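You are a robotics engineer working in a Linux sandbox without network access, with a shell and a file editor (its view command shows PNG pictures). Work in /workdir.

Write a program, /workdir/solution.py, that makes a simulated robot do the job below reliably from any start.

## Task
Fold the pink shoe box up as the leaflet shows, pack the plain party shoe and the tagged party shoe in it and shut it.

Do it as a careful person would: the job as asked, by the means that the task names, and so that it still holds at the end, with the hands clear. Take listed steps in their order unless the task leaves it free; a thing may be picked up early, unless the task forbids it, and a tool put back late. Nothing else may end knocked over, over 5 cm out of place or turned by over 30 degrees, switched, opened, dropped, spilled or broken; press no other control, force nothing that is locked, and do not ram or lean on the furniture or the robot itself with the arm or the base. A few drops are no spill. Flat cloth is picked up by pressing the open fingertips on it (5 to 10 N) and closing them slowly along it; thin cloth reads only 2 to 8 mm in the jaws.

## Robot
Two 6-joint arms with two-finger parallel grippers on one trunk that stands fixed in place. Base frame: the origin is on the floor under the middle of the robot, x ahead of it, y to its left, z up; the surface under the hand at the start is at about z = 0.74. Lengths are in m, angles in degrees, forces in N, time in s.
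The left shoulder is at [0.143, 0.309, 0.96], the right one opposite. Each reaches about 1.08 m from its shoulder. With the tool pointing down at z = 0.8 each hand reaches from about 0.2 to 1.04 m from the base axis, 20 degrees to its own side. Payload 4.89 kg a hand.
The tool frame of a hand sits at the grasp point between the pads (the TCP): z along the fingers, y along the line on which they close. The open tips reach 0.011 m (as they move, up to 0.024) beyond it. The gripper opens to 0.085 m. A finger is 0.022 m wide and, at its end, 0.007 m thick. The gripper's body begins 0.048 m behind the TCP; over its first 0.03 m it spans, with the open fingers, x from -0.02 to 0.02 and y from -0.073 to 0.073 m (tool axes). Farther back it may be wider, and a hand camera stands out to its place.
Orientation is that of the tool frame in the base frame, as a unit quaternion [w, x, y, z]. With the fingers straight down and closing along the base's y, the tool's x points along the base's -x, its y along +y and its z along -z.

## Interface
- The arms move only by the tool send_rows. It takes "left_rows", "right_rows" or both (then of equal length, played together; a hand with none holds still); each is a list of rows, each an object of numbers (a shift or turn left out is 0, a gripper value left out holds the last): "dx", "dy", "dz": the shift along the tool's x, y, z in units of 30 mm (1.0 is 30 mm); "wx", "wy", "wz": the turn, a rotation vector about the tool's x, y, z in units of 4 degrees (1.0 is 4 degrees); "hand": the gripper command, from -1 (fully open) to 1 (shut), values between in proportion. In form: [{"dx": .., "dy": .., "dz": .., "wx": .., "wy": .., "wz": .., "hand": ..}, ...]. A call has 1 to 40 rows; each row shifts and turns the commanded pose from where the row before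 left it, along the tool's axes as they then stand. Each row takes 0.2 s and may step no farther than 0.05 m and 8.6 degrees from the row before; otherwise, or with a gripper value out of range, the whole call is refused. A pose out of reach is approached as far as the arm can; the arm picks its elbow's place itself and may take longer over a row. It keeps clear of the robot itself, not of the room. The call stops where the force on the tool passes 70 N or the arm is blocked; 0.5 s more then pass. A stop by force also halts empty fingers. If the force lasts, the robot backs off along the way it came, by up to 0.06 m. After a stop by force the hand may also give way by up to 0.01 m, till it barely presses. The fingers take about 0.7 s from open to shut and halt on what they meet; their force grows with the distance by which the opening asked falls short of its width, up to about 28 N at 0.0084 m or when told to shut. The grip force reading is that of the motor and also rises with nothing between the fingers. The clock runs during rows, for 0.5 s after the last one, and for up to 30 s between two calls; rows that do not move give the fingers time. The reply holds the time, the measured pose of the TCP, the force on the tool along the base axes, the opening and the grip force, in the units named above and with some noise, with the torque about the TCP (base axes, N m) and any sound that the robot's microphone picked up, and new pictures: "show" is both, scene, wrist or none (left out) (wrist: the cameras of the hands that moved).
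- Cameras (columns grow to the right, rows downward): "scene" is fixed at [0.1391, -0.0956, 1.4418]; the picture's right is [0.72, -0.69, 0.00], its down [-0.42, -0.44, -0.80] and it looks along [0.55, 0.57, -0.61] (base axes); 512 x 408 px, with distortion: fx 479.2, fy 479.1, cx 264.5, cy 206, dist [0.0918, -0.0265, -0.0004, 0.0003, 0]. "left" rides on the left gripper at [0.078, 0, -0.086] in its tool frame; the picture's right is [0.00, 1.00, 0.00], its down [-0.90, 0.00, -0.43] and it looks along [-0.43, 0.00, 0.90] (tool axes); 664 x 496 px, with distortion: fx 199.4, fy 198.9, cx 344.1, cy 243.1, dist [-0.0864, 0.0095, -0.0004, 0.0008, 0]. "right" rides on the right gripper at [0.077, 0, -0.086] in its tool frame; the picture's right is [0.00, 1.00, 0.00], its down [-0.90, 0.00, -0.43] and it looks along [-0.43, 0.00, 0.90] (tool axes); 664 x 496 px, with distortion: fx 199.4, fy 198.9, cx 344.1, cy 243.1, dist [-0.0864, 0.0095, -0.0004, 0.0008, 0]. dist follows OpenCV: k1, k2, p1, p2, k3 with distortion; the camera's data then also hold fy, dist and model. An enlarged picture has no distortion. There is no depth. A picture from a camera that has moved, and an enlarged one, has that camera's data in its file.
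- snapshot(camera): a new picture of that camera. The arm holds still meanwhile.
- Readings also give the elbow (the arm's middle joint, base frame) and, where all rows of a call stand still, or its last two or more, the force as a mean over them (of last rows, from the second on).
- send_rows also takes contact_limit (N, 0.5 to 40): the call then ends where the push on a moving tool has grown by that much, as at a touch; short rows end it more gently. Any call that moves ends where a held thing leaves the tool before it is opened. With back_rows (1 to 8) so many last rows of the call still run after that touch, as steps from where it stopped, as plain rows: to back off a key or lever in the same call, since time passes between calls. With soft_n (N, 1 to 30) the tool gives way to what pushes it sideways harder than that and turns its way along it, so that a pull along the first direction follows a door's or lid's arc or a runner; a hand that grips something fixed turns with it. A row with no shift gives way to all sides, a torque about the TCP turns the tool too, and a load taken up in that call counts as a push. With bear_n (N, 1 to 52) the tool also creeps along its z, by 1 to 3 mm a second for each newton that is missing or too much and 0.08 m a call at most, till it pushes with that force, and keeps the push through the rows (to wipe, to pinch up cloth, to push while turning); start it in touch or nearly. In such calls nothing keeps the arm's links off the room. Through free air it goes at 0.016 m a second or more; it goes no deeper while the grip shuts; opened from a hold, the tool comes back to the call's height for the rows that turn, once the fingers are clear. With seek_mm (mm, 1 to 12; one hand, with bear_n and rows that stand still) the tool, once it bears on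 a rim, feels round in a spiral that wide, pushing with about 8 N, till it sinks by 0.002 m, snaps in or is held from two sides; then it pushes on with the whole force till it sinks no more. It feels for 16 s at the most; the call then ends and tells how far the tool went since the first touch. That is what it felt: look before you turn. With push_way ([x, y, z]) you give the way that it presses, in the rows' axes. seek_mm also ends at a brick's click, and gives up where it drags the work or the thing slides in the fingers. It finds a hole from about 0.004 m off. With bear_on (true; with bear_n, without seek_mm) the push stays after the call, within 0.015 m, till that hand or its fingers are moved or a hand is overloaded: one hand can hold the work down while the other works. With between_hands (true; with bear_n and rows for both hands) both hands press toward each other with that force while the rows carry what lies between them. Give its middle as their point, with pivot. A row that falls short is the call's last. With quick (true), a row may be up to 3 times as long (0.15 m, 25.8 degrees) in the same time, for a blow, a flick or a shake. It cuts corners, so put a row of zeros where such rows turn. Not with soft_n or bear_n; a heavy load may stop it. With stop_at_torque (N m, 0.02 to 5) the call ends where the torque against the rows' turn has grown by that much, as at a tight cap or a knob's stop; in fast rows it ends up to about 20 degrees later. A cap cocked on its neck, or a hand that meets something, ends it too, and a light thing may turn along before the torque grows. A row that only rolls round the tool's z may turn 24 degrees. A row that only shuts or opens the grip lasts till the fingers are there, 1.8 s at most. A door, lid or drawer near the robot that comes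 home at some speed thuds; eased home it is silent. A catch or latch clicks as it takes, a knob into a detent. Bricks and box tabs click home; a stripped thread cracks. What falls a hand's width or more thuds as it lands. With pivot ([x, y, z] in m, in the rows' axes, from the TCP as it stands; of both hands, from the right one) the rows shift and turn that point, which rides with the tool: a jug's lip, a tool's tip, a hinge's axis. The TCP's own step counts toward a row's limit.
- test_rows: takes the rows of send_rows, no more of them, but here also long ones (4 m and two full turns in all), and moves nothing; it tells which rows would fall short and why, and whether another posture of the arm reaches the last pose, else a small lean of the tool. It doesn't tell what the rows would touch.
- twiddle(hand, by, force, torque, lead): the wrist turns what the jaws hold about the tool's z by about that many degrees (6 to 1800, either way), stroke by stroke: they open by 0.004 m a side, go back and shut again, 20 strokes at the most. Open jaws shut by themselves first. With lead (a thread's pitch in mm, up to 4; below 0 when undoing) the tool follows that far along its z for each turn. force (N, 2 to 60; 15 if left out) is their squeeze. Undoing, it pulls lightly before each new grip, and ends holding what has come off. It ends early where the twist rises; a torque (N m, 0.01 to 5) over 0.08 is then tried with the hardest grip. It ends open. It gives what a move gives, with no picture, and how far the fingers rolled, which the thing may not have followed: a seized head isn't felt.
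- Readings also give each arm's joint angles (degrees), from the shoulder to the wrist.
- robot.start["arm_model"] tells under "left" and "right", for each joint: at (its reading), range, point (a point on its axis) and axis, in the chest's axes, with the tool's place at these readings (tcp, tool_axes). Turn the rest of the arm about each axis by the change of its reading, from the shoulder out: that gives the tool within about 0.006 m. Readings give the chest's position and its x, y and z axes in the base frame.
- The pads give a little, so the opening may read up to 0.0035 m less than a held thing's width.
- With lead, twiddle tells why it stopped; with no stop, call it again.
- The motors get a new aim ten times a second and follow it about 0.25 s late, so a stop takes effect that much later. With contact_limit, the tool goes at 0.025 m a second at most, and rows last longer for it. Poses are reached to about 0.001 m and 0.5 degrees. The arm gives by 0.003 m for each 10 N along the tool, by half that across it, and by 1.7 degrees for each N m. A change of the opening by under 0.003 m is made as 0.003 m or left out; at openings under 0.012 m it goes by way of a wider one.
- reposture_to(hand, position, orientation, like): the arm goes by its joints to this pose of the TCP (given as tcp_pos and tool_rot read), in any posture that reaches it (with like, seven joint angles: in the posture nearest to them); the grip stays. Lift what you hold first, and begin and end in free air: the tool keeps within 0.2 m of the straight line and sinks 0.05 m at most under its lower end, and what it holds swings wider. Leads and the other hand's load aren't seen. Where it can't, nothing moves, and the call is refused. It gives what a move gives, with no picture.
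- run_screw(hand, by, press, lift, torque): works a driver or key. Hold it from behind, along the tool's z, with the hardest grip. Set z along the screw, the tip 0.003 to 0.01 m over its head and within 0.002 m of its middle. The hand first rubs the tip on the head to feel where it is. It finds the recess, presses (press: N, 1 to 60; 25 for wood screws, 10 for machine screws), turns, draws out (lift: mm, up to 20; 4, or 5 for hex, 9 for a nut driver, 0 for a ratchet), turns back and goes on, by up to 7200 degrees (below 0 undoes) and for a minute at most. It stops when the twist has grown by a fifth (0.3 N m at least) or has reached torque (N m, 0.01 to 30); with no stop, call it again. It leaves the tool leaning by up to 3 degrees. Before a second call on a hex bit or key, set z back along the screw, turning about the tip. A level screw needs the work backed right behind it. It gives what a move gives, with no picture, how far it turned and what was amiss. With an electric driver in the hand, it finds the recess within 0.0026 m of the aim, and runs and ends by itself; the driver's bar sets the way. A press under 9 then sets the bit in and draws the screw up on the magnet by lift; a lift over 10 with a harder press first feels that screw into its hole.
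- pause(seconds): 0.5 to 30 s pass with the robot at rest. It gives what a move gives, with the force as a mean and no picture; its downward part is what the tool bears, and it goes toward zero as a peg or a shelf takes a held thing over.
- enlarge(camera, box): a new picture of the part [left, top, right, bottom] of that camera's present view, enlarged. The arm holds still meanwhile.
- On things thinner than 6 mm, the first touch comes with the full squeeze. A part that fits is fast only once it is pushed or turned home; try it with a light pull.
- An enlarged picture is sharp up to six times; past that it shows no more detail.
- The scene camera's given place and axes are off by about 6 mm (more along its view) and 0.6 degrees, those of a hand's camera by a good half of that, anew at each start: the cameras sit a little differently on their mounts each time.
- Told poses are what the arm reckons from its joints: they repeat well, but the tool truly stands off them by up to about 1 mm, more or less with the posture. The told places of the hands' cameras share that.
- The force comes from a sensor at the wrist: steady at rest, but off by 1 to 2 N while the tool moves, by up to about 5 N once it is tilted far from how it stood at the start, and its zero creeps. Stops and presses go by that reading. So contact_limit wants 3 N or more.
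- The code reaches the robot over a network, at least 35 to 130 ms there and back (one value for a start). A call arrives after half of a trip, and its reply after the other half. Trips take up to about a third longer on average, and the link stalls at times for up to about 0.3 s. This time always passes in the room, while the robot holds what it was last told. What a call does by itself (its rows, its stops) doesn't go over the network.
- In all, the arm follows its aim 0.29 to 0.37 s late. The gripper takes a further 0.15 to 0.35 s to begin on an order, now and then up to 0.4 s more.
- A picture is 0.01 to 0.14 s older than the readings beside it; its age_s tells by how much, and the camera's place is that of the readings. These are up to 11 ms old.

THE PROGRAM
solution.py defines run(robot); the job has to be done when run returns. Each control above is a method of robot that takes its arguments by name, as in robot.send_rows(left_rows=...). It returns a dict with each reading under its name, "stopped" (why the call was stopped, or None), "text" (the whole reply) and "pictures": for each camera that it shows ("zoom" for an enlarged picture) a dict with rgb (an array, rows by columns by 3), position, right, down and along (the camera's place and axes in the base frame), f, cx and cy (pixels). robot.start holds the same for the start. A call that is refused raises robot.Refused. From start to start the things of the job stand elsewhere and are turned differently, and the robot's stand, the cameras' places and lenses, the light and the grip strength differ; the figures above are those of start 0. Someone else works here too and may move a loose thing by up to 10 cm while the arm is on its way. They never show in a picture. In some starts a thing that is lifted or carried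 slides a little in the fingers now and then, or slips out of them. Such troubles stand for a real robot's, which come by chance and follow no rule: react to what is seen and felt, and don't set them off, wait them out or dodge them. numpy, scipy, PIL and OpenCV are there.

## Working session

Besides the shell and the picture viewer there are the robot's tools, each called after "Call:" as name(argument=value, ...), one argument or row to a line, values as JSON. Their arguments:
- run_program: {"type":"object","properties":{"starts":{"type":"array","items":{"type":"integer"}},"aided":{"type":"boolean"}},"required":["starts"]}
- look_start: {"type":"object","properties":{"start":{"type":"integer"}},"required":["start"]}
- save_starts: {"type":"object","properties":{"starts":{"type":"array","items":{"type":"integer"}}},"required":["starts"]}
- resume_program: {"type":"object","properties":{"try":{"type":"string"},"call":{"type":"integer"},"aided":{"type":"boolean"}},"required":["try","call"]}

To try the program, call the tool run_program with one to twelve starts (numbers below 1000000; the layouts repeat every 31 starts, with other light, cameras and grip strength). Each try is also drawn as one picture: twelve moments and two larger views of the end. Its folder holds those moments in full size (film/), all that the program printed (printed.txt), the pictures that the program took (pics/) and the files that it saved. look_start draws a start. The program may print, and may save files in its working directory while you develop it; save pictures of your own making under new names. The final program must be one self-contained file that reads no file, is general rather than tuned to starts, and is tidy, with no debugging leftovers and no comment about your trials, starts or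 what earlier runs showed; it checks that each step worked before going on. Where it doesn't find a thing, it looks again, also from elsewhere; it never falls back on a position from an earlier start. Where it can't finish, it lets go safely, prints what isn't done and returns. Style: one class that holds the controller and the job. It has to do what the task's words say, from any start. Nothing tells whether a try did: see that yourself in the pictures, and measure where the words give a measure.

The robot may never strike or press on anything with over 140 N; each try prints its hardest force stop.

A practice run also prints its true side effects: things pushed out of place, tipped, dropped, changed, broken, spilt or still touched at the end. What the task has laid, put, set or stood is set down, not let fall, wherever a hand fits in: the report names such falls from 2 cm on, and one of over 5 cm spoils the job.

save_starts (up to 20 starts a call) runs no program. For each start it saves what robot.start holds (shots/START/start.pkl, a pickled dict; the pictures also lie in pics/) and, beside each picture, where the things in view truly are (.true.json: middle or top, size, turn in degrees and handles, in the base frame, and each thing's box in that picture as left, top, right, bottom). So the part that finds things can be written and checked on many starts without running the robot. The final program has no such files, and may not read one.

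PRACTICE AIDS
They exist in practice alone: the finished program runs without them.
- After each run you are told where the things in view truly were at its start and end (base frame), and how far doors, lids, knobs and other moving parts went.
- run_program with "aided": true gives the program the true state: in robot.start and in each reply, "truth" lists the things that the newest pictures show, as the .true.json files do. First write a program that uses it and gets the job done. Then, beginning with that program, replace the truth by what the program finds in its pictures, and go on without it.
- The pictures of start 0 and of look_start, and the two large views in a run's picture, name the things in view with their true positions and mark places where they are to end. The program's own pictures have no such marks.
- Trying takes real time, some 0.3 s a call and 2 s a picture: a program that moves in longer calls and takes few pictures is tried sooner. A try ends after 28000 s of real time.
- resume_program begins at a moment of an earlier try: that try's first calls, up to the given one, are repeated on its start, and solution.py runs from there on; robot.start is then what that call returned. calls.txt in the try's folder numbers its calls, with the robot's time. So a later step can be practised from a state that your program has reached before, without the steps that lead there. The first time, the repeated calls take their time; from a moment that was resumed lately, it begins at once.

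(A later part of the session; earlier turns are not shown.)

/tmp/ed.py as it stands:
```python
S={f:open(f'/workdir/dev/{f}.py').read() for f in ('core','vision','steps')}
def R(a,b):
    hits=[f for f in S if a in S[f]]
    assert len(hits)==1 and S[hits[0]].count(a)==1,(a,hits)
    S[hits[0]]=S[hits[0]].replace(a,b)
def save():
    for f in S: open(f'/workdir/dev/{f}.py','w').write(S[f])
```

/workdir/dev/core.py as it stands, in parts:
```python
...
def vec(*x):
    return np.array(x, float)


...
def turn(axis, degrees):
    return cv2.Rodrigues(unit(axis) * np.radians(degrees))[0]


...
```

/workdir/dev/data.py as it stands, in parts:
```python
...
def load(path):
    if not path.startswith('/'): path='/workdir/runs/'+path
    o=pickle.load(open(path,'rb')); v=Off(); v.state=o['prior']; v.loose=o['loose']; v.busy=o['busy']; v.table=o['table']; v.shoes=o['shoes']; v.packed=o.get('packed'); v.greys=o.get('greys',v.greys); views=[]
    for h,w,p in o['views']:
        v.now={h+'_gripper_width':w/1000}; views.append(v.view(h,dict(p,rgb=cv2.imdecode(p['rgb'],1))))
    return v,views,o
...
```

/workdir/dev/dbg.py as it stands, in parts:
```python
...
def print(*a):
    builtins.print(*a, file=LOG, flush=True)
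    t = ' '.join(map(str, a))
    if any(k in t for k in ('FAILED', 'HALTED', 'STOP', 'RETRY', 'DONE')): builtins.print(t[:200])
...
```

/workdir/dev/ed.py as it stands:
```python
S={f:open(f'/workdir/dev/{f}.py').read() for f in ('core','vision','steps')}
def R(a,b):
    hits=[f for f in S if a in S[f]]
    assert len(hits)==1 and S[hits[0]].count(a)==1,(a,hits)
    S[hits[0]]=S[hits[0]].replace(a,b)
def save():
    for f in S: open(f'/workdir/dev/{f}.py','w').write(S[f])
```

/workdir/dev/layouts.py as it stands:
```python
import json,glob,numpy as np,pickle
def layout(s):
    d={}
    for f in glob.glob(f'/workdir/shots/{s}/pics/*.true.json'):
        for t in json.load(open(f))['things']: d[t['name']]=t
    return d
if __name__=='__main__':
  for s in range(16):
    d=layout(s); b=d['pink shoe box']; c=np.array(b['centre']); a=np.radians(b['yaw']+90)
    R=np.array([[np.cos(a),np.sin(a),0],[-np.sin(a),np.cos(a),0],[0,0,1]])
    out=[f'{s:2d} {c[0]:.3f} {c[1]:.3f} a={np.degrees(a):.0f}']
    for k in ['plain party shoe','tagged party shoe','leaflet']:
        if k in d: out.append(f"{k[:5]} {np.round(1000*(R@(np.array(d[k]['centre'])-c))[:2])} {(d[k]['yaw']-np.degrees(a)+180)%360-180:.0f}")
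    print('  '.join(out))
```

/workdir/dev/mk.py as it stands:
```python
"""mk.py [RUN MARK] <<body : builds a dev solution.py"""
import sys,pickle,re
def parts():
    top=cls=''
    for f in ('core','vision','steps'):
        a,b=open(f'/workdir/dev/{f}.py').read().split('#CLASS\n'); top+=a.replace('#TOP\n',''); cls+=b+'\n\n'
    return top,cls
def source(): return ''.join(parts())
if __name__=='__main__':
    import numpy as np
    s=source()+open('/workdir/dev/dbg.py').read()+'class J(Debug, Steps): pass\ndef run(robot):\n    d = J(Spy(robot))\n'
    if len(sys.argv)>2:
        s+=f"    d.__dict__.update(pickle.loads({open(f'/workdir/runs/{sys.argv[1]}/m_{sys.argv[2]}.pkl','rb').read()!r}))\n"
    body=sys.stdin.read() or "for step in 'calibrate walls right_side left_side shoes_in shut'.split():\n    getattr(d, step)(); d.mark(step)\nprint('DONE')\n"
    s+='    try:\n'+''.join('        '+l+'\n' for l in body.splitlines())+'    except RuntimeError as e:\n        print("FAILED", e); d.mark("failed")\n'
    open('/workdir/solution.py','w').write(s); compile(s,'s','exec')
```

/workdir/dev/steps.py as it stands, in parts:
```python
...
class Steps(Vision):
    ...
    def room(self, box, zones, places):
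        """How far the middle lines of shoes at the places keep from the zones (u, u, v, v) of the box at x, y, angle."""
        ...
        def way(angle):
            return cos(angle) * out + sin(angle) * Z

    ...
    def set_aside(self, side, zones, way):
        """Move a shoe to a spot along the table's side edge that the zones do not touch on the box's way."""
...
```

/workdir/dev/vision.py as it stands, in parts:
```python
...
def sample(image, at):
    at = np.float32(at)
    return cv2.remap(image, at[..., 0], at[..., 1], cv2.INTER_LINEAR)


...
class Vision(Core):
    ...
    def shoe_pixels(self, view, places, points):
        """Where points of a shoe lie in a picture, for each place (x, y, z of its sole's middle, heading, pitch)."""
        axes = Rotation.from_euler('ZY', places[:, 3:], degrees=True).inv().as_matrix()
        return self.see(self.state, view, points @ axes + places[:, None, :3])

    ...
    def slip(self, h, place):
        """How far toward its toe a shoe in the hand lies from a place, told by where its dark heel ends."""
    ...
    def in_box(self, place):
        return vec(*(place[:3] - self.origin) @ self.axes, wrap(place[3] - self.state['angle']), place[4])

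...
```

```bash
cd /workdir; grep -v "look" runs/101_start20/log.txt | cut -c1-200 | head -70
```

```text
[2] shoe 0.87 [-115.6 431.5 0. 5.8 0. ]
[2] shoe 0.92 [ -38.7 -135.3 0. 157.8 0. ]
arrange (640, 0, -46) [399.3 449.9 -13.8] -1006.7 -> [546.3 440.9 -16.5] -132.2 [12.3  6.2] 0
aside [617.4 699.8 740.   -2.4   0. ] [469.5 762.6 740.    0.8   0. ] 0.0
stance 0 0
[4] shoe 1.88 [152.7 297.8 0. 16.2 0. ] ERRplain[-0.3 5.8 0. ] 0 t0
[7] fetched |l [145 295 19] F[-0 0 0] w44.3
[8] slip 3 0.44 TRUE[ 0.5 -1.8 20. ] t0
[11] down |l [-15 319 19] F[ 0 -0 1] w44.3 STOP in row 3 (left hand): the force on the tool changed by as much as was asked; the commanded pose now lies on the row's line, as far along as the tool got
[14] shoe 1.90 [ -9.4 324.4 0. 15.4 0. ] ERRplain[-2.7 6.2 0. ] 2 t0
arrange (640, 0, -46) [399.4 449.6 -13.7] -1004.2 -> [549.4 443.6 -17.2] -128.8 [79.6  7.4] 0
aside [579.9 189.1 740.    5.6   0. ] [628.8 119.8 740.    0.8   0. ] 0.0
stance 10 0
[19] shoe 2.12 [ 238.9 -208.8 0. 16.1 0. ] ERRtagge[3.9 1. 0. ] 0 t0
[21] HALTED |r [ 228 -212 36] F[-0 1 5] w80.0 STOP in row 6 (right hand): the force on the tool changed by as much as was asked; the commanded pose now lies on the row's line, as far along as the tool
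[24] shoe 1.88 [ 213.2 -261.9 0. 13.7 0. ] ERRtagge[ 2.4 -1.3 0. ] 2 t0
arrange (640, 0, -46) [399.5 449.8 -13.7] -1003.5 -> [495.5 476.8  14.5] -128.1 [42.7  8.8] 0
aside [544.3 144.7 740.    0.    0. ] [718.8 121.1 740.    0.8   0. ] 0.0
stance 10 0
[29] shoe 2.11 [ 213.3 -258.9 0. 12.9 0. ] ERRtagge[3.3 1.8 0. ] 1 t0
[32] fetched |r [ 205 -260 19] F[-0 -1 3] w44.1
[33] slip 1 0.42 TRUE[-3.4  3.3 20. ] t0
[36] down |r [ 380 -244 19] F[-0 -1 1] w44.1 STOP in row 3 (right hand): the force on the tool changed by as much as was asked; the commanded pose now lies on the row's line, as far along as the tool 
[39] shoe 1.84 [ 385.2 -244.2 0. 10.5 0. ] ERRtagge[-0.2 -3.8 0. ] -3 t0
arrange (640, 0, -46) [399.5 449.9 -13.7] -1004.1 -> [543.5 272.9 -26.2] -40.9 [256.4  29.5] 0
[60] NEAR right 70 (160.0, -596.0, 226.0)
[61] NEAR right 59 (63.0, -580.0, 212.0)
[63] ear |l [-3 41 5] F[-5 -5 39] w0.0 |r [ 42 -66 25] F[ 0 0 -0] w0.0
[69] ear |l [-8 40 5] F[-4 -4 38] w0.0 |r [-40 -67 23] F[ 1 -0 1] w0.0
lifted 15.0 [ 0.6 -2.7  0.1] centre 1.5 low -0.4
[91] pressed 2 |r [ 34 -101 11] F[ 1 -9 40] w9.7
=== right_side [96] t=441
[98] shoe 0.80 [ 25.7 439.3 0. 102. 0. ]
[98] shoe 0.80 [ 68.4 -231.9 0. -108.4 0. ]
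arrange (590, -20, -22) [536.  280.4 -26. ] -52.4 -> [545.  274.4  -2.8] -35.3 [162.9  56.2] 0
arrange (590, -20, -22) [545.6 275.2  -2.4] -35.3 -> [545.6 272.2  -2.9] -35.2 [164.9  54.5] 0
[119] ear |l [42 67 23] F[ 2 1 -1] w0.0 |r [ -3 -40 5] F[-4 -6 39] w0.0
[125] ear |l [-42 66 23] F[1 1 1] w0.0 |r [ -3 -40 5] F[-3 -5 39] w0.0
lifted 15.5 [0.5 1.4 0.3] centre -0.7 low -0.8
[146] pressed 2 |l [ 36 106 12] F[ 5 3 36] w9.7 ## heard: click, click
=== left_side [151] t=592
[153] shoe 1.66 [-93.1 480.6 0. -3.2 0. ] ERRplain[-1.5 2.7 0. ] -6 t0
[153] shoe 1.01 [-135.6 -232.1 0. -120.8 0. ]
arrange (620, 0, -42) [541.6 279.6  -2.4] -115.1 -> [544.6 366.6 -10.6] -47.3 [211.6  37.2] 0
arrange (620, 0, -42) [545.9 367.6  -9.9] -47.5 -> [545.9 361.6  -9.9] -47.2 [217.2  35.2] 0
[166] shoe 0.94 [155.3 288.1 0. -90.1 0. ]
[168] shoe 1.87 [-143.2 375. 0. 5.9 0. ] ERRplain[-0.5 0.7 0. ] -4 t0
stance 0 0
[170] shoe 1.94 [-141.6 377.3 0. 8.3 0. ] ERRplain[1.5 2.7 0. ] -2 t0
[173] fetched |l [-150 376 17] F[ 1 -0 1] w46.0
[174] slip 1 0.53 TRUE[-1.5 -2.7 20. ] t0
[177] slip 8 0.34 TRUE[-1.1 -1.3 20. ] t0
[180] down |l [-4 8 21] F[-0 0 2] w45.6
[185] shoe 1.43 [ -3.4 1.6 2.6 -90. 0. ] ERRplain[-0.1 2.8 -0.4] -2 t0
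   S  plain[-6.  1. 23.] h-88 t0 z[0.743, 0.783] tagge[ 209. -209.   20.] h10 t0 z[0.74, 0.78]
[190] spread |l [-16 0 19] F[-3 1 5] w62.4
[195] shoe 1.45 [ 36.5 7.5 2.6 -83.8 0. ] ERRplain[-2.9 3.6 -0.4] -2 t0
[197] shoe 1.98 [ 210.2 -201.5 0. 11.9 0. ] ERRtagge[7. 0.2 0. ] 1 t0
stance 10 0
[199] shoe 1.86 [ 205.9 -200.3 0. 15.1 0. ] ERRtagge[3. 2.2 0. ] 4 t0
[202] fetched |r [ 198 -203 18] F[ 0 -0 4] w44.1
[203] slip 2 0.53 TRUE[-1.8  2.9 20. ] t0
[206] slip -10 0.59 TRUE[-1.9  4.8 18. ] t0
[209] down |r [-29 1 28] F[ 0 -0 0] w44.1
[214] shoe 1.42 [-33. 8.9 2.6 83. 0. ] ERRtagge[-1.1 -0.7 -0.4] -3 t0
   S  plain[34.  4. 23.] h-82 t0 z[0.743, 0.783] tagge[-34.  10.  23.] h86 t0 z[0.743, 0.783]
=== shoes_in [214] t=707
arrange (575, -10, -22) [553.  363.6 -11.1] -561.0 -> [565.  201.6 -32.1] -157.9 [] 0
arrange (575, -10, -22) [566.1 201.9 -31.8] -158.3 -> [563.1 201.9 -32.1] -157.6 [] 0
[234] tuck |l [ 44 -0 197] F[6 1 2] w2.7
```

View /workdir/runs/101_start20/film.png

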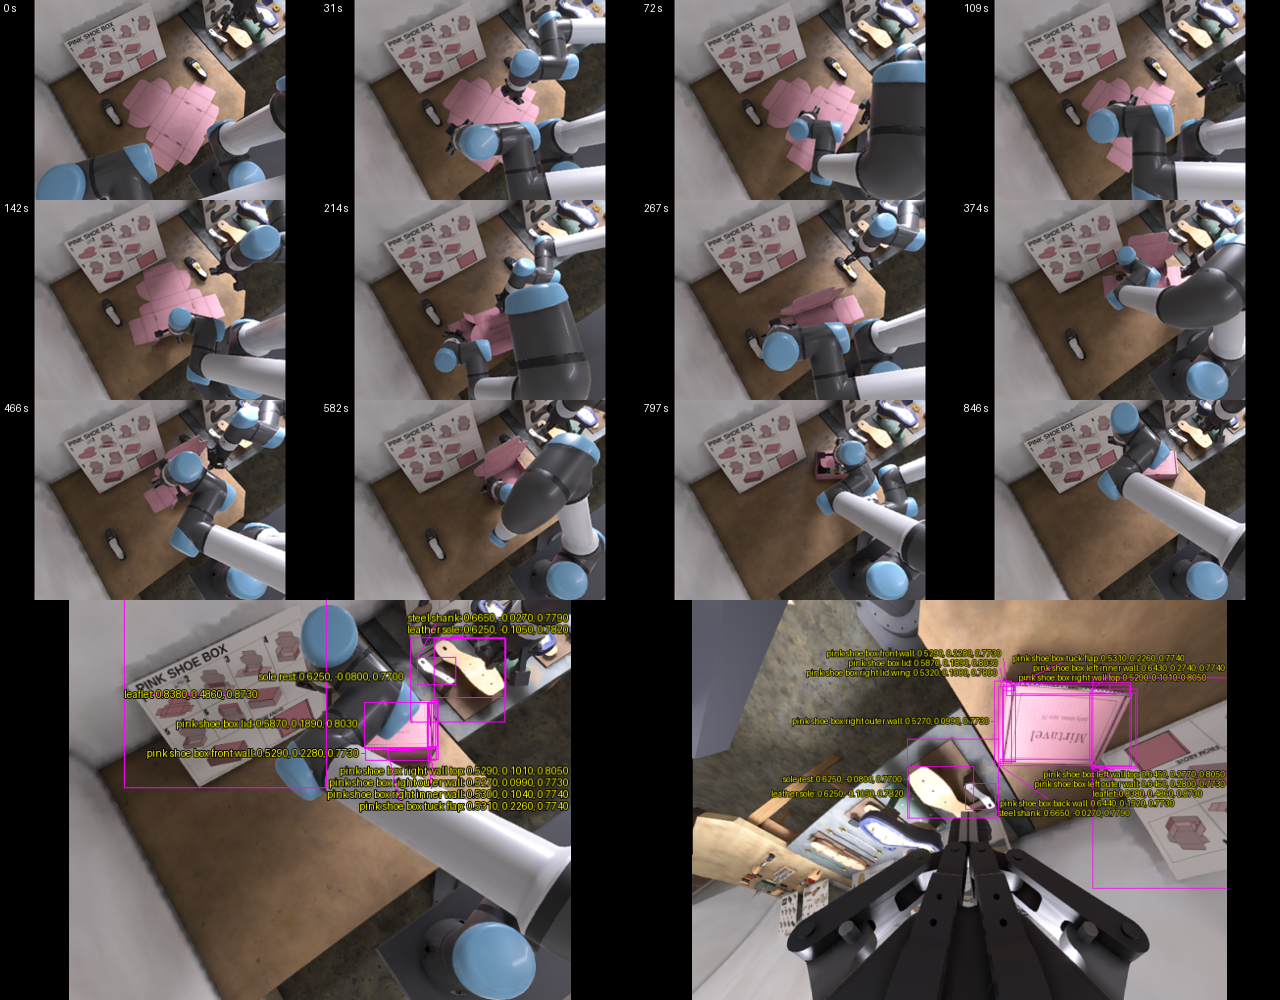

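```bash
cd /workdir/dev; cat > t33.py <<'EOF'
"in-hand pictures with the line that slip() reads"
from data import *
ims=[]
for f in sys.argv[1:]:
    v,views,o=load(f); w=views[0]; line=np.array([*product(range(-140,30),(-5,0,5),[33])])
    px=v.shoe_pixels(w,o['place'][None],line)[0]
    im=cv2.resize(np.ascontiguousarray(w['rgb'][:,:,::-1]),None,fx=3,fy=3,interpolation=cv2.INTER_CUBIC); im=np.uint8(255*(im/255)**.6)
    for x,q in zip(line,px):
        if x[1]==5 and x[0]%10==0: cv2.circle(im,tuple(np.int32((q+.5)*3)),2,(0,255,0) if x[0]!=-80 else (0,0,255),-1)
    c=np.int32(3*px[3*75]); ims.append(np.pad(im,((200,200),(200,200),(0,0)))[c[1]:c[1]+400,c[0]+70:c[0]+330])
    light=sample(w['maps'],px[None])[0].reshape(-1,3,3).mean(1)
    print(f,o['slip'],light[30:125:4,0].round(1))
cv2.imwrite('/workdir/pics/w.png',np.hstack(ims))
EOF
python3 t33.py 101_start20/s_{008,033,174,177,203,206}.pkl
```

```text
101_start20/s_008.pkl 3 [4.3 4.3 4.3 4.3 4.2 4.2 4.  4.1 3.9 4.7 4.7 4.8 4.8 4.7 4.7 4.6 4.7 4.6 4.7 4.8 4.7 4.7 4.6 4.6]
101_start20/s_033.pkl 1 [5.1 5.1 5.1 5.1 5.  4.4 4.3 3.9 4.7 5.2 5.3 5.3 5.2 5.  4.8 4.9 4.9 5.  5.1 5.1 4.9 4.6 4.7 4.8]
101_start20/s_174.pkl 1 [4.5 4.5 4.5 4.4 4.4 4.3 4.  4.1 4.6 5.  5.  4.9 5.  5.1 5.  5.  5.  4.9 4.8 4.8 4.8 4.8 4.7 4.8]
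101_start20/s_177.pkl 8 [4.  3.9 3.8 4.4 4.3 4.1 4.2 4.1 4.  4.6 4.7 4.6 4.6 4.7 4.7 4.6 4.7 4.8 4.8 4.8 5.  4.9 5.1 5.1]
101_start20/s_203.pkl 2 [5.  5.  5.  5.  5.  4.7 4.4 4.1 4.4 4.9 5.  5.3 5.3 5.3 5.3 5.4 5.2 5.  4.9 4.9 4.6 4.3 4.5 4.6]
101_start20/s_206.pkl -10 [5.  5.4 5.  3.7 3.9 4.3 4.4 4.3 4.5 4.9 4.7 5.  5.2 5.3 5.3 5.4 5.2 5.5 5.4 5.4 5.2 5.1 5.1 4.9]
```

View /workdir/pics/w.png

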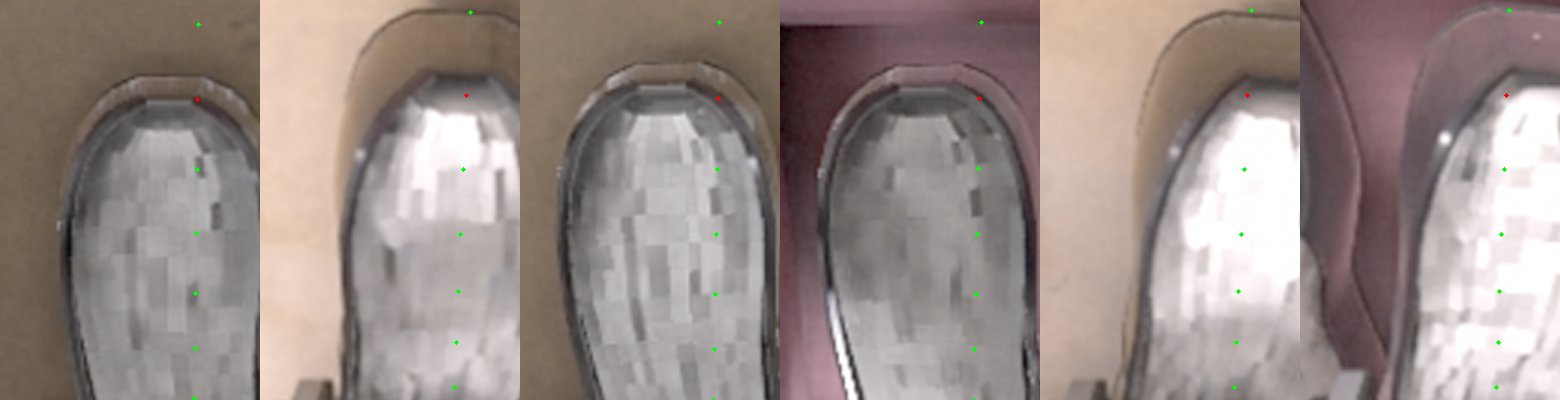

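```bash
cd /workdir/dev; grep -l "slip" t*.py; cat $(grep -l "slip" t2*.py | tail -1); python3 - <<'EOF'
import glob,pickle
for f in sorted(glob.glob('/workdir/runs/*/s_*.pkl')):
    o=pickle.load(open(f,'rb'))
    if 'slip' in o: print(f[14:],o['slip'],end='; ')
EOF
```

```text
t25.py
t33.py
from data import *
for f,pl in (('091_start17/s_002.pkl',(255,-207.5,-1.5,-21.4,0)),('090_start17/s_002.pkl',(-32.8,-1.4,84,87.1,0))):
    v,views,o=load(f); v.snap=lambda h:views[1]; print(v.slip('right',vec(*pl)),v.score)
v=Off(); M=pickle.load(open('/workdir/runs/085_start17/m_x.pkl','rb')); v.__dict__.update(M)
for l,r in ((294,295),(302,303),(310,311),(319,320),(327,328),(337,338)):
    views=[pic(v,'085_start17',f'{l}_left',0),pic(v,'085_start17',f'{r}_right',54)]
    v.state=v.locate(views) or v.state
    p=v.shoe_in_box(views); print(l,p,v.seated(p,-41))
bad=0;n=0
for f in sorted(glob.glob('/workdir/runs/07[3-9]*/s_*.pkl')+glob.glob('/workdir/runs/08*/s_*.pkl')):
    o=pickle.load(open(f,'rb'))
    if abs(o['place'][2]-742.6)>.01: continue
    v,views,o=load(f); old=v.in_box(o['place']); p=v.shoe_in_box(views); n+=1
    if not v.seated(p,-41) and v.score>.5: print(f[14:],old,p,v.score)
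print(n)
101_start20/s_008.pkl 3; 101_start20/s_033.pkl 1; 101_start20/s_174.pkl 1; 101_start20/s_177.pkl 8; 101_start20/s_203.pkl 2; 101_start20/s_206.pkl -10; 
```

```bash
cd /workdir/dev; cat > /tmp/e.py <<'EOF'
from ed import *
R('''        """How far toward its toe a shoe in the hand lies from a place, told by where its dark heel ends."""''','''        """How far toward its toe a shoe in the hand lies from a place, told by where its stuffing begins.

        The glossy heel before it is dark, or mirrors the ground.
        """''')
R('''        paper, heel = light - plain, np.where(light > 1, light + 0.5 * ground, 9)
        steps = {x - 64: paper[x + 2:x + 32].mean() - heel[x - 14:x - 2].mean() for x in range(14, 138)}
''','''        paper = light - plain
        heel = np.where(light > 1, np.minimum(light + 0.5 * ground, paper + 0.4), 9)
        steps = {x - 64: paper[x + 2:x + 32].mean() - heel[x - 14:x - 2].mean() for x in range(14, 138)}
''')
R('''            touched = [side for side, place in self.shoes.items() if (self.room(way[-1], zones, place) < 26).any()]
            if touched:
                self.set_aside(touched[0], zones, way)
''','''            rooms = {side: self.room(way[-1], zones, place).min(initial=99) for side, place in self.shoes.items()}
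            if min(rooms.values(), default=99) < 26:
                self.set_aside(min(rooms, key=rooms.get), zones, way)
''')
R("        for _ in range(4):\n            starts","        for _ in range(6):\n            starts")
save()
EOF
PYTHONPATH=. python3 /tmp/e.py; cat > t34.py <<'EOF'
"slip() on all recorded in-hand pictures"
from data import *
def records():
    for f in sorted(glob.glob('/workdir/runs/1*/s_*.pkl')):
        o=pickle.load(open(f,'rb'))
        if 'slip' not in o: continue
        v,views,o=load(f); pl=o['place']; true=None
        for k,t in o['things'].items():
            if 'party shoe' in k:
                e=turn(Z,pl[3]).T@(1000*vec(*t['centre'])-pl[:3])
                if np.abs(e).max()<70 and abs(e[1])<30: true=e[0]
        yield f[14:],v,views[0],v.in_box(pl),true
    for f,pl in (('091_start17/s_002.pkl',(255,-207.5,-1.5,-21.4,0)),('090_start17/s_002.pkl',(-32.8,-1.4,84,87.1,0))):
        v,views,o=load(f); yield f,v,views[1],vec(*pl),51
if __name__=='__main__':
    for f,v,w,pl,true in records():
        v.snap=lambda h:w; v.note_slip=lambda h,view,place,best,score:print(f[:3]+f[-8:-4],best,f'{score:.2f}',None if true is None else round(true),end=' | '); v.slip('left',pl)
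EOF
python3 t34.py; cd ..; python3 dev/mk.py </dev/null
```

```text
101_008 -1 1.23 0 | 101_033 -2 1.21 -3 | 101_174 -3 1.33 -1 | 101_177 -3 0.97 -1 | 101_203 0 1.35 -2 | 101_206 -2 1.25 -2 | 091_002 49 1.79 51 | 090_002 52 1.31 51 | 
```

Call:
run_program(
  starts=[19,15,0,17],
  aided=true,
)

```text
start 19: the program ran to its end; ended at 578 s after 252 calls; force stops 0; side effects: none; picture: runs/102_start19/film.png
truly, at the start (base frame, m): pink shoe box middle [0.659, -0.015, 0.741], turned -136.0 degrees; plain party shoe middle [0.993, 0.033, 0.76], turned -48.0 degrees; pink shoe box inside top [0.662, -0.018, 0.743], turned -136.0 degrees; tagged party shoe middle [0.654, -0.319, 0.76], turned -45.0 degrees; pink shoe box right lid wing middle [0.712, -0.244, 0.741], turned to 0.0 degrees (shut 90.0, open 0.0); pink shoe box right back ear middle [0.63, -0.181, 0.741], turned to 0.0 degrees (shut 90.0, open 0.0); steel shank middle [0.557, -0.524, 0.779], turned 135.0 degrees; pink shoe box front wall middle [0.59, 0.057, 0.741], turned to 0.0 degrees (shut 90.0, open 0.0); pink shoe box left front ear middle [0.689, 0.151, 0.741], turned to -0.0 degrees (shut 90.0, open 0.0); pink shoe box right inner wall middle [0.509, -0.16, 0.741], turned to 0.0 degrees (shut 90.0, open 0.0); pink shoe box lid middle [0.798, -0.159, 0.741], turned to -0.0 degrees (shut 90.0, open 0.0); pink shoe box right wall top middle [0.533, -0.136, 0.741], turned to 0.0 degrees (shut 90.0, open 0.0); leather sole middle [0.473, -0.552, 0.782], turned 135.0 degrees; pink shoe box tuck flap middle [0.864, -0.227, 0.741], turned to -0.0 degrees (shut 90.0, open 0.0); sole rest middle [0.491, -0.534, 0.77], turned 135.0 degrees; pink shoe box right outer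 wall middle [0.559, -0.112, 0.741], turned to 0.0 degrees (shut 90.0, open 0.0)
truly, at the end (base frame, m): pink shoe box middle [0.937, 0.307, 0.848], turned -45.0 degrees; plain party shoe middle [0.865, 0.37, 0.778], turned 8.0 degrees; pink shoe box inside top [0.939, 0.311, 0.849], turned -45.0 degrees; tagged party shoe middle [0.654, -0.319, 0.76], turned -45.0 degrees; pink shoe box right wall top middle [0.905, 0.331, 0.964], turned to 89.4 degrees (shut 90.0, open 0.0); pink shoe box right outer wall middle [0.93, 0.311, 0.961], turned to 89.6 degrees (shut 90.0, open 0.0); pink shoe box right lid wing middle [0.9, 0.424, 0.995], turned to 0.7 degrees (shut 90.0, open 0.0); pink shoe box front wall middle [0.87, 0.274, 0.854], turned to 91.0 degrees (shut 90.0, open 0.0); pink shoe box lid middle [0.884, 0.441, 0.876], turned to 0.8 degrees (shut 90.0, open 0.0); pink shoe box tuck flap middle [0.811, 0.5, 0.896], turned to 1.1 degrees (shut 90.0, open 0.0); pink shoe box back wall middle [0.958, 0.38, 0.856], turned to 89.8 degrees (shut 90.0, open 0.0); pink shoe box left wall top middle [0.875, 0.362, 0.758], turned to 93.8 degrees (shut 90.0, open 0.0); pink shoe box left inner wall middle [0.899, 0.341, 0.756], turned to 85.5 degrees (shut 90.0, open 0.0); pink shoe box left outer wall middle [0.898, 0.343, 0.749], turned to 89.6 degrees (shut 90.0, open 0.0); pink shoe box left lid wing middle [0.864, 0.459, 0.759], turned to 1.8 degrees (shut 90.0, open 0.0); leaflet middle [1.027, -0.314, 0.873], turned -136.0 degrees
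truly, parts that move: pink shoe box right lid wing turns from 90 (shut) to 0 (open) degrees: 0 at the start, 0 to 2.2 on the way, 0.7 at the end; pink shoe box right back ear turns from 90 (shut) to 0 (open) degrees: 0 at the start, -58.3 to 153.4 on the way, 89.6 at the end; pink shoe box front wall turns from 90 (shut) to 0 (open) degrees: 0 at the start, 0 to 151.8 on the way, 91 at the end; pink shoe box left front ear turns from 90 (shut) to 0 (open) degrees: -0 at the start, -47.8 to 160 on the way, 89.6 at the end; pink shoe box right inner wall turns from 90 (shut) to 0 (open) degrees: 0 at the start, 0 to 125.6 on the way, 90 at the end; pink shoe box lid turns from 90 (shut) to 0 (open) degrees: -0 at the start, -2.2 to 10 on the way, 0.8 at the end; pink shoe box right wall top turns from 90 (shut) to 0 (open) degrees: 0 at the start, 0 to 91.2 on the way, 89.4 at the end; pink shoe box tuck flap turns from 90 (shut) to 0 (open) degrees: -0 at the start, -0 to 2.4 on the way, 1.1 at the end
[208] down |l [-5 9 46] F[0 1 1] w35.5 STOP in row 7 (left hand): the force on the tool changed by as much as was asked; the commanded pose now lies on the row's line, as far along as the tool got
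[210] down |l [ 33 255 35] F[2 1 1] w35.5 STOP in row 2 (left hand): the force on the tool changed by as much as was asked; the commanded pose now lies on the row's line, as far along as the tool got
[233] down |l [-5 27 52] F[ 1 -1 1] w44.5 STOP in row 6 (left hand): the force on the tool changed by as much as was asked; the commanded pose now lies on the row's line, as far along as the tool got
[235] down |l [ 30 255 36] F[-8 -3 4] w45.6 STOP in row 2 (left hand): the force on the tool changed by as much as was asked; the commanded pose now lies on the row's line, as far along as the tool go
FAILED the box cannot be made out

start 15: the program ran to its end; ended at 739 s after 326 calls; force stops 0; side effects: none; picture: runs/102_start15/film.png
truly, at the start (base frame, m): pink shoe box middle [0.63, 0.035, 0.741], turned -120.0 degrees; plain party shoe middle [0.991, 0.069, 0.76], turned -43.0 degrees; pink shoe box inside top [0.633, 0.033, 0.743], turned -120.0 degrees; tagged party shoe middle [0.577, -0.283, 0.76], turned -68.0 degrees; steel shank middle [0.522, -0.489, 0.779], turned 135.0 degrees; pink shoe box left front ear middle [0.613, 0.202, 0.741], turned to -0.0 degrees (shut 90.0, open 0.0); pink shoe box front wall middle [0.543, 0.085, 0.741], turned to 0.0 degrees (shut 90.0, open 0.0); leather sole middle [0.438, -0.516, 0.782], turned 135.0 degrees; pink shoe box right lid wing middle [0.742, -0.171, 0.741], turned to 0.0 degrees (shut 90.0, open 0.0); pink shoe box left outer wall middle [0.7, 0.155, 0.741], turned to 0.0 degrees (shut 90.0, open 0.0); pink shoe box right back ear middle [0.646, -0.133, 0.741], turned to 0.0 degrees (shut 90.0, open 0.0); pink shoe box right inner wall middle [0.524, -0.146, 0.741], turned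 to 0.0 degrees (shut 90.0, open 0.0); pink shoe box left wall top middle [0.718, 0.186, 0.741], turned to 0.0 degrees (shut 90.0, open 0.0); sole rest middle [0.456, -0.499, 0.77], turned 135.0 degrees; pink shoe box left inner wall middle [0.735, 0.215, 0.741], turned to 0.0 degrees (shut 90.0, open 0.0); pink shoe box right wall top middle [0.541, -0.116, 0.741], turned to 0.0 degrees (shut 90.0, open 0.0)
truly, at the end (base frame, m): pink shoe box right wall top middle [0.586, -0.131, 0.805], turned to 85.9 degrees (shut 90.0, open 0.0); pink shoe box left wall top middle [0.666, 0.064, 0.805], turned to 85.4 degrees (shut 90.0, open 0.0); pink shoe box right lid wing middle [0.587, -0.123, 0.78], turned to 88.9 degrees (shut 90.0, open 0.0); pink shoe box left lid wing middle [0.662, 0.058, 0.78], turned to 87.9 degrees (shut 90.0, open 0.0); pink shoe box right outer wall middle [0.584, -0.134, 0.773], turned to 89.6 degrees (shut 90.0, open 0.0); pink shoe box right inner wall middle [0.587, -0.127, 0.774], turned to 93.6 degrees (shut 90.0, open 0.0); pink shoe box left outer wall middle [0.667, 0.067, 0.773], turned to 89.6 degrees (shut 90.0, open 0.0); pink shoe box left inner wall middle [0.665, 0.061, 0.774], turned to 94.9 degrees (shut 90.0, open 0.0); pink shoe box lid middle [0.626, -0.033, 0.804], turned to 89.4 degrees (shut 90.0, open 0.0); pink shoe box tuck flap middle [0.564, -0.008, 0.775], turned to 90.2 degrees (shut 90.0, open 0.0); pink shoe box front wall middle [0.562, -0.007, 0.773], turned to 89.1 degrees (shut 90.0, open 0.0); pink shoe box back wall middle [0.689, -0.059, 0.773], turned to 91.2 degrees (shut 90.0, open 0.0); steel shank middle [0.522, -0.489, 0.779], turned 135.0 degrees; leather sole middle [0.438, -0.516, 0.782],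 turned 135.0 degrees; sole rest middle [0.456, -0.499, 0.77], turned 135.0 degrees; leaflet middle [0.957, -0.301, 0.873], turned -134.0 degrees
truly, parts that move: pink shoe box left front ear turns from 90 (shut) to 0 (open) degrees: -0 at the start, -49.5 to 160.3 on the way, 89.6 at the end; pink shoe box front wall turns from 90 (shut) to 0 (open) degrees: 0 at the start, 0 to 152.3 on the way, 89.1 at the end; pink shoe box right lid wing turns from 90 (shut) to 0 (open) degrees: 0 at the start, 0 to 94.8 on the way, 88.9 at the end; pink shoe box left outer wall turns from 90 (shut) to 0 (open) degrees: 0 at the start, 0 to 90.5 on the way, 89.6 at the end; pink shoe box right back ear turns from 90 (shut) to 0 (open) degrees: 0 at the start, -49.9 to 151.6 on the way, 89.6 at the end; pink shoe box right inner wall turns from 90 (shut) to 0 (open) degrees: 0 at the start, -0.1 to 119.9 on the way, 93.6 at the end; pink shoe box left wall top turns from 90 (shut) to 0 (open) degrees: 0 at the start, -0.8 to 89.9 on the way, 85.4 at the end; pink shoe box left inner wall turns from 90 (shut) to 0 (open) degrees: 0 at the start, 0 to 131.6 on the way, 94.9 at the end
DONE

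start 0: the program ran to its end; ended at 314 s after 126 calls; force stops 0; side effects: none; picture: runs/102_start0/film.png
truly, at the start (base frame, m): pink shoe box middle [0.549, 0.478, 0.741], turned -88.0 degrees; plain party shoe middle [0.742, 0.73, 0.76], turned 25.0 degrees; pink shoe box inside top [0.553, 0.478, 0.743], turned -88.0 degrees; tagged party shoe middle [0.647, 0.184, 0.76], turned 17.0 degrees; pink shoe box left outer wall middle [0.543, 0.618, 0.741], turned to 0.0 degrees (shut 90.0, open 0.0); pink shoe box left front ear middle [0.444, 0.61, 0.741], turned to -0.0 degrees (shut 90.0, open 0.0); leather sole middle [0.775, -0.055, 0.782], turned 180.0 degrees; pink shoe box left wall top middle [0.542, 0.652, 0.741], turned to 0.0 degrees (shut 90.0, open 0.0); pink shoe box left inner wall middle [0.541, 0.687, 0.741], turned to 0.0 degrees (shut 90.0, open 0.0); pink shoe box front wall middle [0.448, 0.474, 0.741], turned to 0.0 degrees (shut 90.0, open 0.0); pink shoe box left back ear middle [0.643, 0.617, 0.741], turned to 0.0 degrees (shut 90.0, open 0.0); unsoled court shoe middle [0.775, -0.179, 0.83], turned -180.0 degrees; sole rest middle [0.775, -0.03, 0.77], turned -180.0 degrees; pink shoe box back wall middle [0.649, 0.482, 0.741], turned to -0.0 degrees (shut 90.0, open 0.0); steel shank middle [0.815, 0.023, 0.779], turned 180.0 degrees; pink shoe box right inner wall middle [0.557, 0.269, 0.741], turned to 0.0 degrees (shut 90.0, open 0.0)
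truly, at the end (base frame, m): pink shoe box middle [0.492, 0.483, 0.742], turned -100.0 degrees; plain party shoe middle [0.742, 0.73, 0.76], turned 25.0 degrees; pink shoe box inside top [0.496, 0.482, 0.743], turned -100.0 degrees; tagged party shoe middle [0.647, 0.184, 0.76], turned 17.0 degrees; pink shoe box left front ear middle [0.437, 0.629, 0.771], turned to -18.9 degrees (shut 90.0, open 0.0); pink shoe box right lid wing middle [0.645, 0.332, 0.816], turned to 0.3 degrees (shut 90.0, open 0.0); pink shoe box right front ear middle [0.389, 0.365, 0.771], turned to -18.9 degrees (shut 90.0, open 0.0); pink shoe box right back ear middle [0.56, 0.332, 0.759], turned to 0.1 degrees (shut 90.0, open 0.0); pink shoe box right wall top middle [0.46, 0.311, 0.742], turned to -0.2 degrees (shut 90.0, open 0.0); pink shoe box left wall top middle [0.523, 0.655, 0.742], turned to -0.2 degrees (shut 90.0, open 0.0); pink shoe box right outer wall middle [0.467, 0.345, 0.742], turned to 0.2 degrees (shut 90.0, open 0.0); pink shoe box right inner wall middle [0.454, 0.277, 0.742], turned to -0.1 degrees (shut 90.0, open 0.0); pink shoe box left outer wall middle [0.517, 0.62, 0.742], turned to 0.0 degrees (shut 90.0, open 0.0); pink shoe box left inner wall middle [0.529, 0.689, 0.742], turned to 0.2 degrees (shut 90.0, open 0.0); pink shoe box left back ear middle [0.608, 0.6, 0.759], turned to 0.1 degrees (shut 90.0, open 0.0); pink shoe box left lid wing middle [0.689, 0.569, 0.817], turned to 1.0 degrees (shut 90.0, open 0.0)
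truly, parts that move: pink shoe box left outer wall turns from 90 (shut) to 0 (open) degrees: 0 at the start, -0.1 to 5.2 on the way, 0 at the end; pink shoe box left front ear turns from 90 (shut) to 0 (open) degrees: -0 at the start, -38.2 to -0 on the way, -18.9 at the end; pink shoe box left wall top turns from 90 (shut) to 0 (open) degrees: 0 at the start, -1 to 2.4 on the way, -0.2 at the end; pink shoe box left inner wall turns from 90 (shut) to 0 (open) degrees: 0 at the start, 0 to 2.1 on the way, 0.2 at the end; pink shoe box front wall turns from 90 (shut) to 0 (open) degrees: 0 at the start, 0 to 149.3 on the way, 88.2 at the end; pink shoe box left back ear turns from 90 (shut) to 0 (open) degrees: 0 at the start, 0 to 0.1 on the way, 0.1 at the end; pink shoe box back wall turns from 90 (shut) to 0 (open) degrees: -0 at the start, -0.2 to 95.7 on the way, 35.1 at the end; pink shoe box right inner wall turns from 90 (shut) to 0 (open) degrees: 0 at the start, -0.2 to 0 on the way, -0.1 at the end
[88] RETRY the back wall does not stand
[98] HALTED |l [-10 206 7] F[-3 -6 34] w0.0 |r [ 60 -32 53] F[ 0 -1 -1] w0.0 ## right hand out of reach, approached as far as the arm can: row 7 (row 7: joint 3 at its end (1 is at the shoulder); shor
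[107] RETRY the back wall does not stand
[117] HALTED |l [-10 205 7] F[-3 -6 34] w0.0 |r [ 58 -31 53] F[-0 -1 -1] w0.0 ## right hand out of reach, approached as far as the arm can: row 7 (row 7: joint 3 at its end (1 is at the shoulder); sho
[126] RETRY the back wall does not stand
FAILED the back wall does not stand

start 17: the program ran to its end; ended at 759 s after 338 calls; force stops 0; side effects: none; picture: runs/102_start17/film.png
truly, at the start (base frame, m): pink shoe box middle [0.71, 0.009, 0.741], turned -141.0 degrees; plain party shoe middle [1.001, -0.032, 0.76], turned -38.0 degrees; pink shoe box inside top [0.712, 0.006, 0.743], turned -141.0 degrees; tagged party shoe middle [0.686, -0.334, 0.76], turned -64.0 degrees; pink shoe box right inner wall middle [0.547, -0.122, 0.741], turned to 0.0 degrees (shut 90.0, open 0.0); pink shoe box right back ear middle [0.666, -0.153, 0.741], turned to 0.0 degrees (shut 90.0, open 0.0); pink shoe box right wall top middle [0.574, -0.101, 0.741], turned to 0.0 degrees (shut 90.0, open 0.0); pink shoe box front wall middle [0.647, 0.087, 0.741], turned to 0.0 degrees (shut 90.0, open 0.0); pink shoe box right outer wall middle [0.601, -0.079, 0.741], turned to 0.0 degrees (shut 90.0, open 0.0); pink shoe box right lid wing middle [0.743, -0.223, 0.741], turned to 0.0 degrees (shut 90.0, open 0.0); pink shoe box left front ear middle [0.753, 0.172, 0.741], turned to -0.0 degrees (shut 90.0, open 0.0); pink shoe box right front ear middle [0.542, 0.001, 0.741], turned to -0.0 degrees (shut 90.0, open 0.0); steel shank middle [0.557, -0.524, 0.779], turned 135.0 degrees; pink shoe box left outer wall middle [0.819, 0.097, 0.741], turned to 0.0 degrees (shut 90.0, open 0.0); pink shoe box left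 wall top middle [0.846, 0.119, 0.741], turned to 0.0 degrees (shut 90.0, open 0.0); leather sole middle [0.474, -0.552, 0.782], turned 135.0 degrees
truly, at the end (base frame, m): pink shoe box right wall top middle [0.568, -0.138, 0.805], turned to 86.0 degrees (shut 90.0, open 0.0); pink shoe box left wall top middle [0.652, 0.055, 0.805], turned to 87.2 degrees (shut 90.0, open 0.0); pink shoe box right lid wing middle [0.571, -0.131, 0.779], turned to 88.5 degrees (shut 90.0, open 0.0); pink shoe box right outer wall middle [0.567, -0.141, 0.773], turned to 89.6 degrees (shut 90.0, open 0.0); pink shoe box left lid wing middle [0.648, 0.049, 0.779], turned to 87.9 degrees (shut 90.0, open 0.0); pink shoe box right inner wall middle [0.57, -0.135, 0.774], turned to 93.9 degrees (shut 90.0, open 0.0); pink shoe box left outer wall middle [0.653, 0.058, 0.773], turned to 89.6 degrees (shut 90.0, open 0.0); pink shoe box left inner wall middle [0.651, 0.052, 0.774], turned to 93.2 degrees (shut 90.0, open 0.0); pink shoe box lid middle [0.61, -0.042, 0.803], turned to 90.4 degrees (shut 90.0, open 0.0); pink shoe box front wall middle [0.546, -0.014, 0.773], turned to 89.1 degrees (shut 90.0, open 0.0); pink shoe box tuck flap middle [0.549, -0.015, 0.772], turned to 89.2 degrees (shut 90.0, open 0.0); pink shoe box back wall middle [0.673, -0.069, 0.773], turned to 91.2 degrees (shut 90.0, open 0.0); steel shank middle [0.557, -0.524, 0.779], turned 135.0 degrees; leather sole middle [0.474, -0.552, 0.782], turned 135.0 degrees; sole rest middle [0.491, -0.534, 0.77], turned 135.0 degrees
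truly, parts that move: pink shoe box right inner wall turns from 90 (shut) to 0 (open) degrees: 0 at the start, -0.1 to 123.5 on the way, 93.9 at the end; pink shoe box right back ear turns from 90 (shut) to 0 (open) degrees: 0 at the start, -59.5 to 151.3 on the way, 89.6 at the end; pink shoe box right wall top turns from 90 (shut) to 0 (open) degrees: 0 at the start, -0.2 to 90 on the way, 86 at the end; pink shoe box front wall turns from 90 (shut) to 0 (open) degrees: 0 at the start, 0 to 152.1 on the way, 89.1 at the end; pink shoe box right outer wall turns from 90 (shut) to 0 (open) degrees: 0 at the start, -0.1 to 90.8 on the way, 89.6 at the end; pink shoe box right lid wing turns from 90 (shut) to 0 (open) degrees: 0 at the start, -0.5 to 94.7 on the way, 88.5 at the end; pink shoe box left front ear turns from 90 (shut) to 0 (open) degrees: -0 at the start, -48.8 to 160.8 on the way, 89.6 at the end; pink shoe box right front ear turns from 90 (shut) to 0 (open) degrees: -0 at the start, -48.8 to 159.4 on the way, 89.6 at the end
[227] down |l [-4 50 81] F[ 1 1 -1] w40.5 STOP in row 3 (left hand): the force on the tool changed by as much as was asked; the commanded pose now lies on the row's line, as far along as the tool got
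DONE
```

```bash
cd /workdir; sed -n '/=== left_side/,$p' runs/102_start19/log.txt | cut -c1-190; echo; sed -n '/=== calib/,$p' runs/102_start0/log.txt | cut -c1-260 | head -32
```

```text
=== left_side [181] t=456
[183] look 501/610 min0.79 d[0.1 0.1] ERR[ 0.6 -0. ] 0.2
[183] shoe 0.88 [488.6 337.2 0. -13.4 0. ]
[183] shoe 1.09 [ 41.3 -181.8 0. -22.2 0. ]
arrange (620, 0, -42) [594.5 -24.2 -21.8] -18.4 -> [624.5  -6.2 -41.8] -0.0 [109.4  45.6] 0
[186] look 370/553 min0.58 d[4.6 1.1] ERR[5.2 1.1] 0.7
[194] look 544/640 min0.79 d[-0.7 -0.4] ERR[0.6 0.5] -0.0
arrange (620, 0, -42) [623.7  -6.  -42. ] -0.0 -> [623.7  -6.  -42. ] -0.0 [110.5  44.5] 0
[196] shoe 2.10 [250.8 276.4 0. -8.4 0. ] ERRplain[2.5 0.6 0. ] -2 t0
stance 30 0
[198] shoe 1.99 [250.8 276.4 0. -8.4 0. ] ERRplain[2.5 0.6 0. ] -2 t0
[201] fetched |l [242 279 17] F[1 1 1] w42.5
[202] slip -7 1.44 TRUE[-2.4 -0.7 20. ] t0
[205] slip 5 1.31 TRUE[28.2  0.1  7. ] t1
[206] look 184/229 min0.80 d[1.7 0.6] ERR[2.2 1. ] -0.3
[208] down |l [-5 9 46] F[0 1 1] w35.5 STOP in row 7 (left hand): the force on the tool changed by as much as was asked; the commanded pose now lies on the row's line, as far along as the to
[210] down |l [ 33 255 35] F[2 1 1] w35.5 STOP in row 2 (left hand): the force on the tool changed by as much as was asked; the commanded pose now lies on the row's line, as far along as the
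[215] look 545/639 min0.77 d[ 81.5 235.3] ERR[0.2 1.1] -0.8
[215] shoe 1.27 [ 0.2 18.6 2.6 -57.4 0. ] ERRplain[ 0.9 -2.9 -0.4] -10 t0
   S  plain[ 2. 21. 23.] h-47 t0 z[0.743, 0.783] tagge[-221. -417.   20.] h-49 t0 z[0.74, 0.78]
[217] look 578/648 min0.83 d[-0.4 -0.3] ERR[0.6 0.3] -0.7
[223] shoe 1.35 [ 1.5 20.5 2. -55.2 0. ] ERRplain[ 0.4 -1.2 -1. ] -8 t0
stance 0 0
[227] fetched |l [-2 28 20] F[ 1 -0 3] w45.6
[230] slip 19 0.61 TRUE[-0.8 -2.5 20. ] t0
[231] look 148/236 min0.62 d[ 2.5 -0.4] ERR[5.2 1.7] -1.3
[233] down |l [-5 27 52] F[ 1 -1 1] w44.5 STOP in row 6 (left hand): the force on the tool changed by as much as was asked; the commanded pose now lies on the row's line, as far along as the
[233] NEAR left 67 (-289.0, 417.0, 294.0)
[234] NEAR left 67 (-289.0, 417.0, 280.0)
[235] down |l [ 30 255 36] F[-8 -3 4] w45.6 STOP in row 2 (left hand): the force on the tool changed by as much as was asked; the commanded pose now lies on the row's line, as far along as t
[235] NEAR left 67 (-288.0, 417.0, 301.0)
[236] NEAR left 67 (-289.0, 417.0, 322.0)
[240] look 70/320 min0.17 d[ 27.5 274. ] ERR[-75.9 85.4] 2.2 L=-18(1)
[240] look 42/249 min0.01 d[ 42.2 311.4] ERR[-61.2 122.7] 4.8 L=-18(1)
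[244] look 116/310 min0.20 d[ 17.8 281.4] ERR[-85.6 92.7] 3.5 L=-17(1)
[244] look 43/234 min0.09 d[ 57.1 316.1] ERR[-46.3 127.4] -3.5 L=-20(1)
[246] ## right hand out of reach, approached as far as the arm can: row 3 (row 3: joint 3 at its end (1 is at the shoulder); short by 0.01 m and 0.0 degrees)
[248] look 16/340 min0.05 d[ 69.7 263.9] ERR[-33.7 75.3] 26.3 L=-16(1)
[248] look 27/276 min0.00 d[ 49.8 295.2] ERR[-53.7 106.6] 7.8 L=-13(1)
[252] look 61/363 min0.11 d[ 32.1 263.1] ERR[-71.3 74.5] 8.5 L=-18(1)
[252] look 61/345 min0.11 d[ 26.6 270.4] ERR[-76.9 81.7] 5.1 L=-14(1)
FAILED the box cannot be made out
=== failed [252] t=578

=== calibrate [17] t=33
front 1 [-152.  -25.    0.] [-155.   75.   30.] [ 50.  -84.8   2.6]
[20] look 596/611 min0.96 d[-0.1 0.5] ERR[-0.1 -1.1] 0.1
[24] look 334/343 min0.97 d[0. 0.1] ERR[ 0.1 -1.6] 0.1
lifted 16.8 [-17.2   5.2  11.6] centre -1.5 low -0.4
[38] front bent |l [-25 76 28] F[-5 0 11] w0.0 err[-1 1 4] |r [ 54 -84 4] F[ 3 -2 38] w0.0 err[ 4 1 -0]
[43] look 741/754 min0.98 d[6.5 0.4] ERR[-0.5 -0.9] -0.1 F=89(89)
[45] look 737/749 min0.98 d[0. 0.] ERR[-0.4 -0.9] -0.2
[45] shoe 1.54 [187.3 252.5 0. 23.4 0. ] ERRplain[ 1.1 -1.5 0. ] -2 t0
[45] shoe 1.49 [ 91.3 -293.7 0. 20.2 0. ] ERRtagge[-1.1 -0.5 0. ] 3 t0
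arrange (630, 10, -45) [555.6 477.1  -0.2] -866.2 -> [501.6 453.1 -22.2] -68.9 [62.2 29.4] 0
[48] look 620/639 min0.96 d[ 0.3 -0.1] ERR[-0.1 -1. ] -0.1
[56] look 727/742 min0.96 d[-1.2 -0.8] ERR[ 0.6 -1. ] -0.2
arrange (630, 10, -45) [500.1 452.9 -22.2] -68.8 -> [497.1 449.9 -20.9] -68.8 [66.7 29.2] 0
[59] look 520/611 min0.85 d[ 0.5 -0.1] ERR[ 1.1 -1.1] -0.1
[63] NEAR right 37 (95.0, -583.0, 181.0)
[83] back bent |l [-10 205 7] F[-3 -6 34] w0.0 |r [ 20 -31 18] F[ 1 0 -1] w0.0
[88] look 699/751 min0.87 d[-14.3 21.2] ERR[ 0.3 -1.1] -0.2 B=35
[88] RETRY the back wall does not stand
[97] back bent |l [-10 206 7] F[-2 -6 34] w0.0 |r [ 20 -31 17] F[ 0 -0 -0] w0.0
[98] HALTED |l [-10 206 7] F[-3 -6 34] w0.0 |r [ 60 -32 53] F[ 0 -1 -1] w0.0 ## right hand out of reach, approached as far as the arm can: row 7 (row 7: joint 3 at its end (1 is at the shoulder); short by 0.008 m and 3.0 degrees)
[101] |r [118 -87 208] F[ 1 -1 -2] w0.0 ## right hand out of reach, approached as far as the arm can: row 3 (row 3: joint 3 at its end (1 is at the shoulder); short by 0.01 m and 0.0 degrees)
[107] look 652/694 min0.87 d[-2. 1.6] ERR[ 0.5 -1.1] 0.1 B=37
[107] RETRY the back wall does not stand
[116] back bent |l [-10 205 7] F[-3 -6 34] w0.0 |r [ 18 -29 18] F[-1 -1 -1] w0.0
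[117] HALTED |l [-10 205 7] F[-3 -6 34] w0.0 |r [ 58 -31 53] F[-0 -1 -1] w0.0 ## right hand out of reach, approached as far as the arm can: row 7 (row 7: joint 3 at its end (1 is at the shoulder); short by 0.009 m and 4.0 degrees)
[120] |r [115 -86 208] F[ 1 -2 -2] w0.0 ## right hand out of reach, approached as far as the arm can: row 3 (row 3: joint 3 at its end (1 is at the shoulder); short by 0.01 m and 0.0 degrees)
[126] look 649/687 min0.88 d[-1.4 1.4] ERR[ 0.4 -1.5] -0.5 B=36
[126] RETRY the back wall does not stand
FAILED the back wall does not stand
=== failed [126] t=314
```

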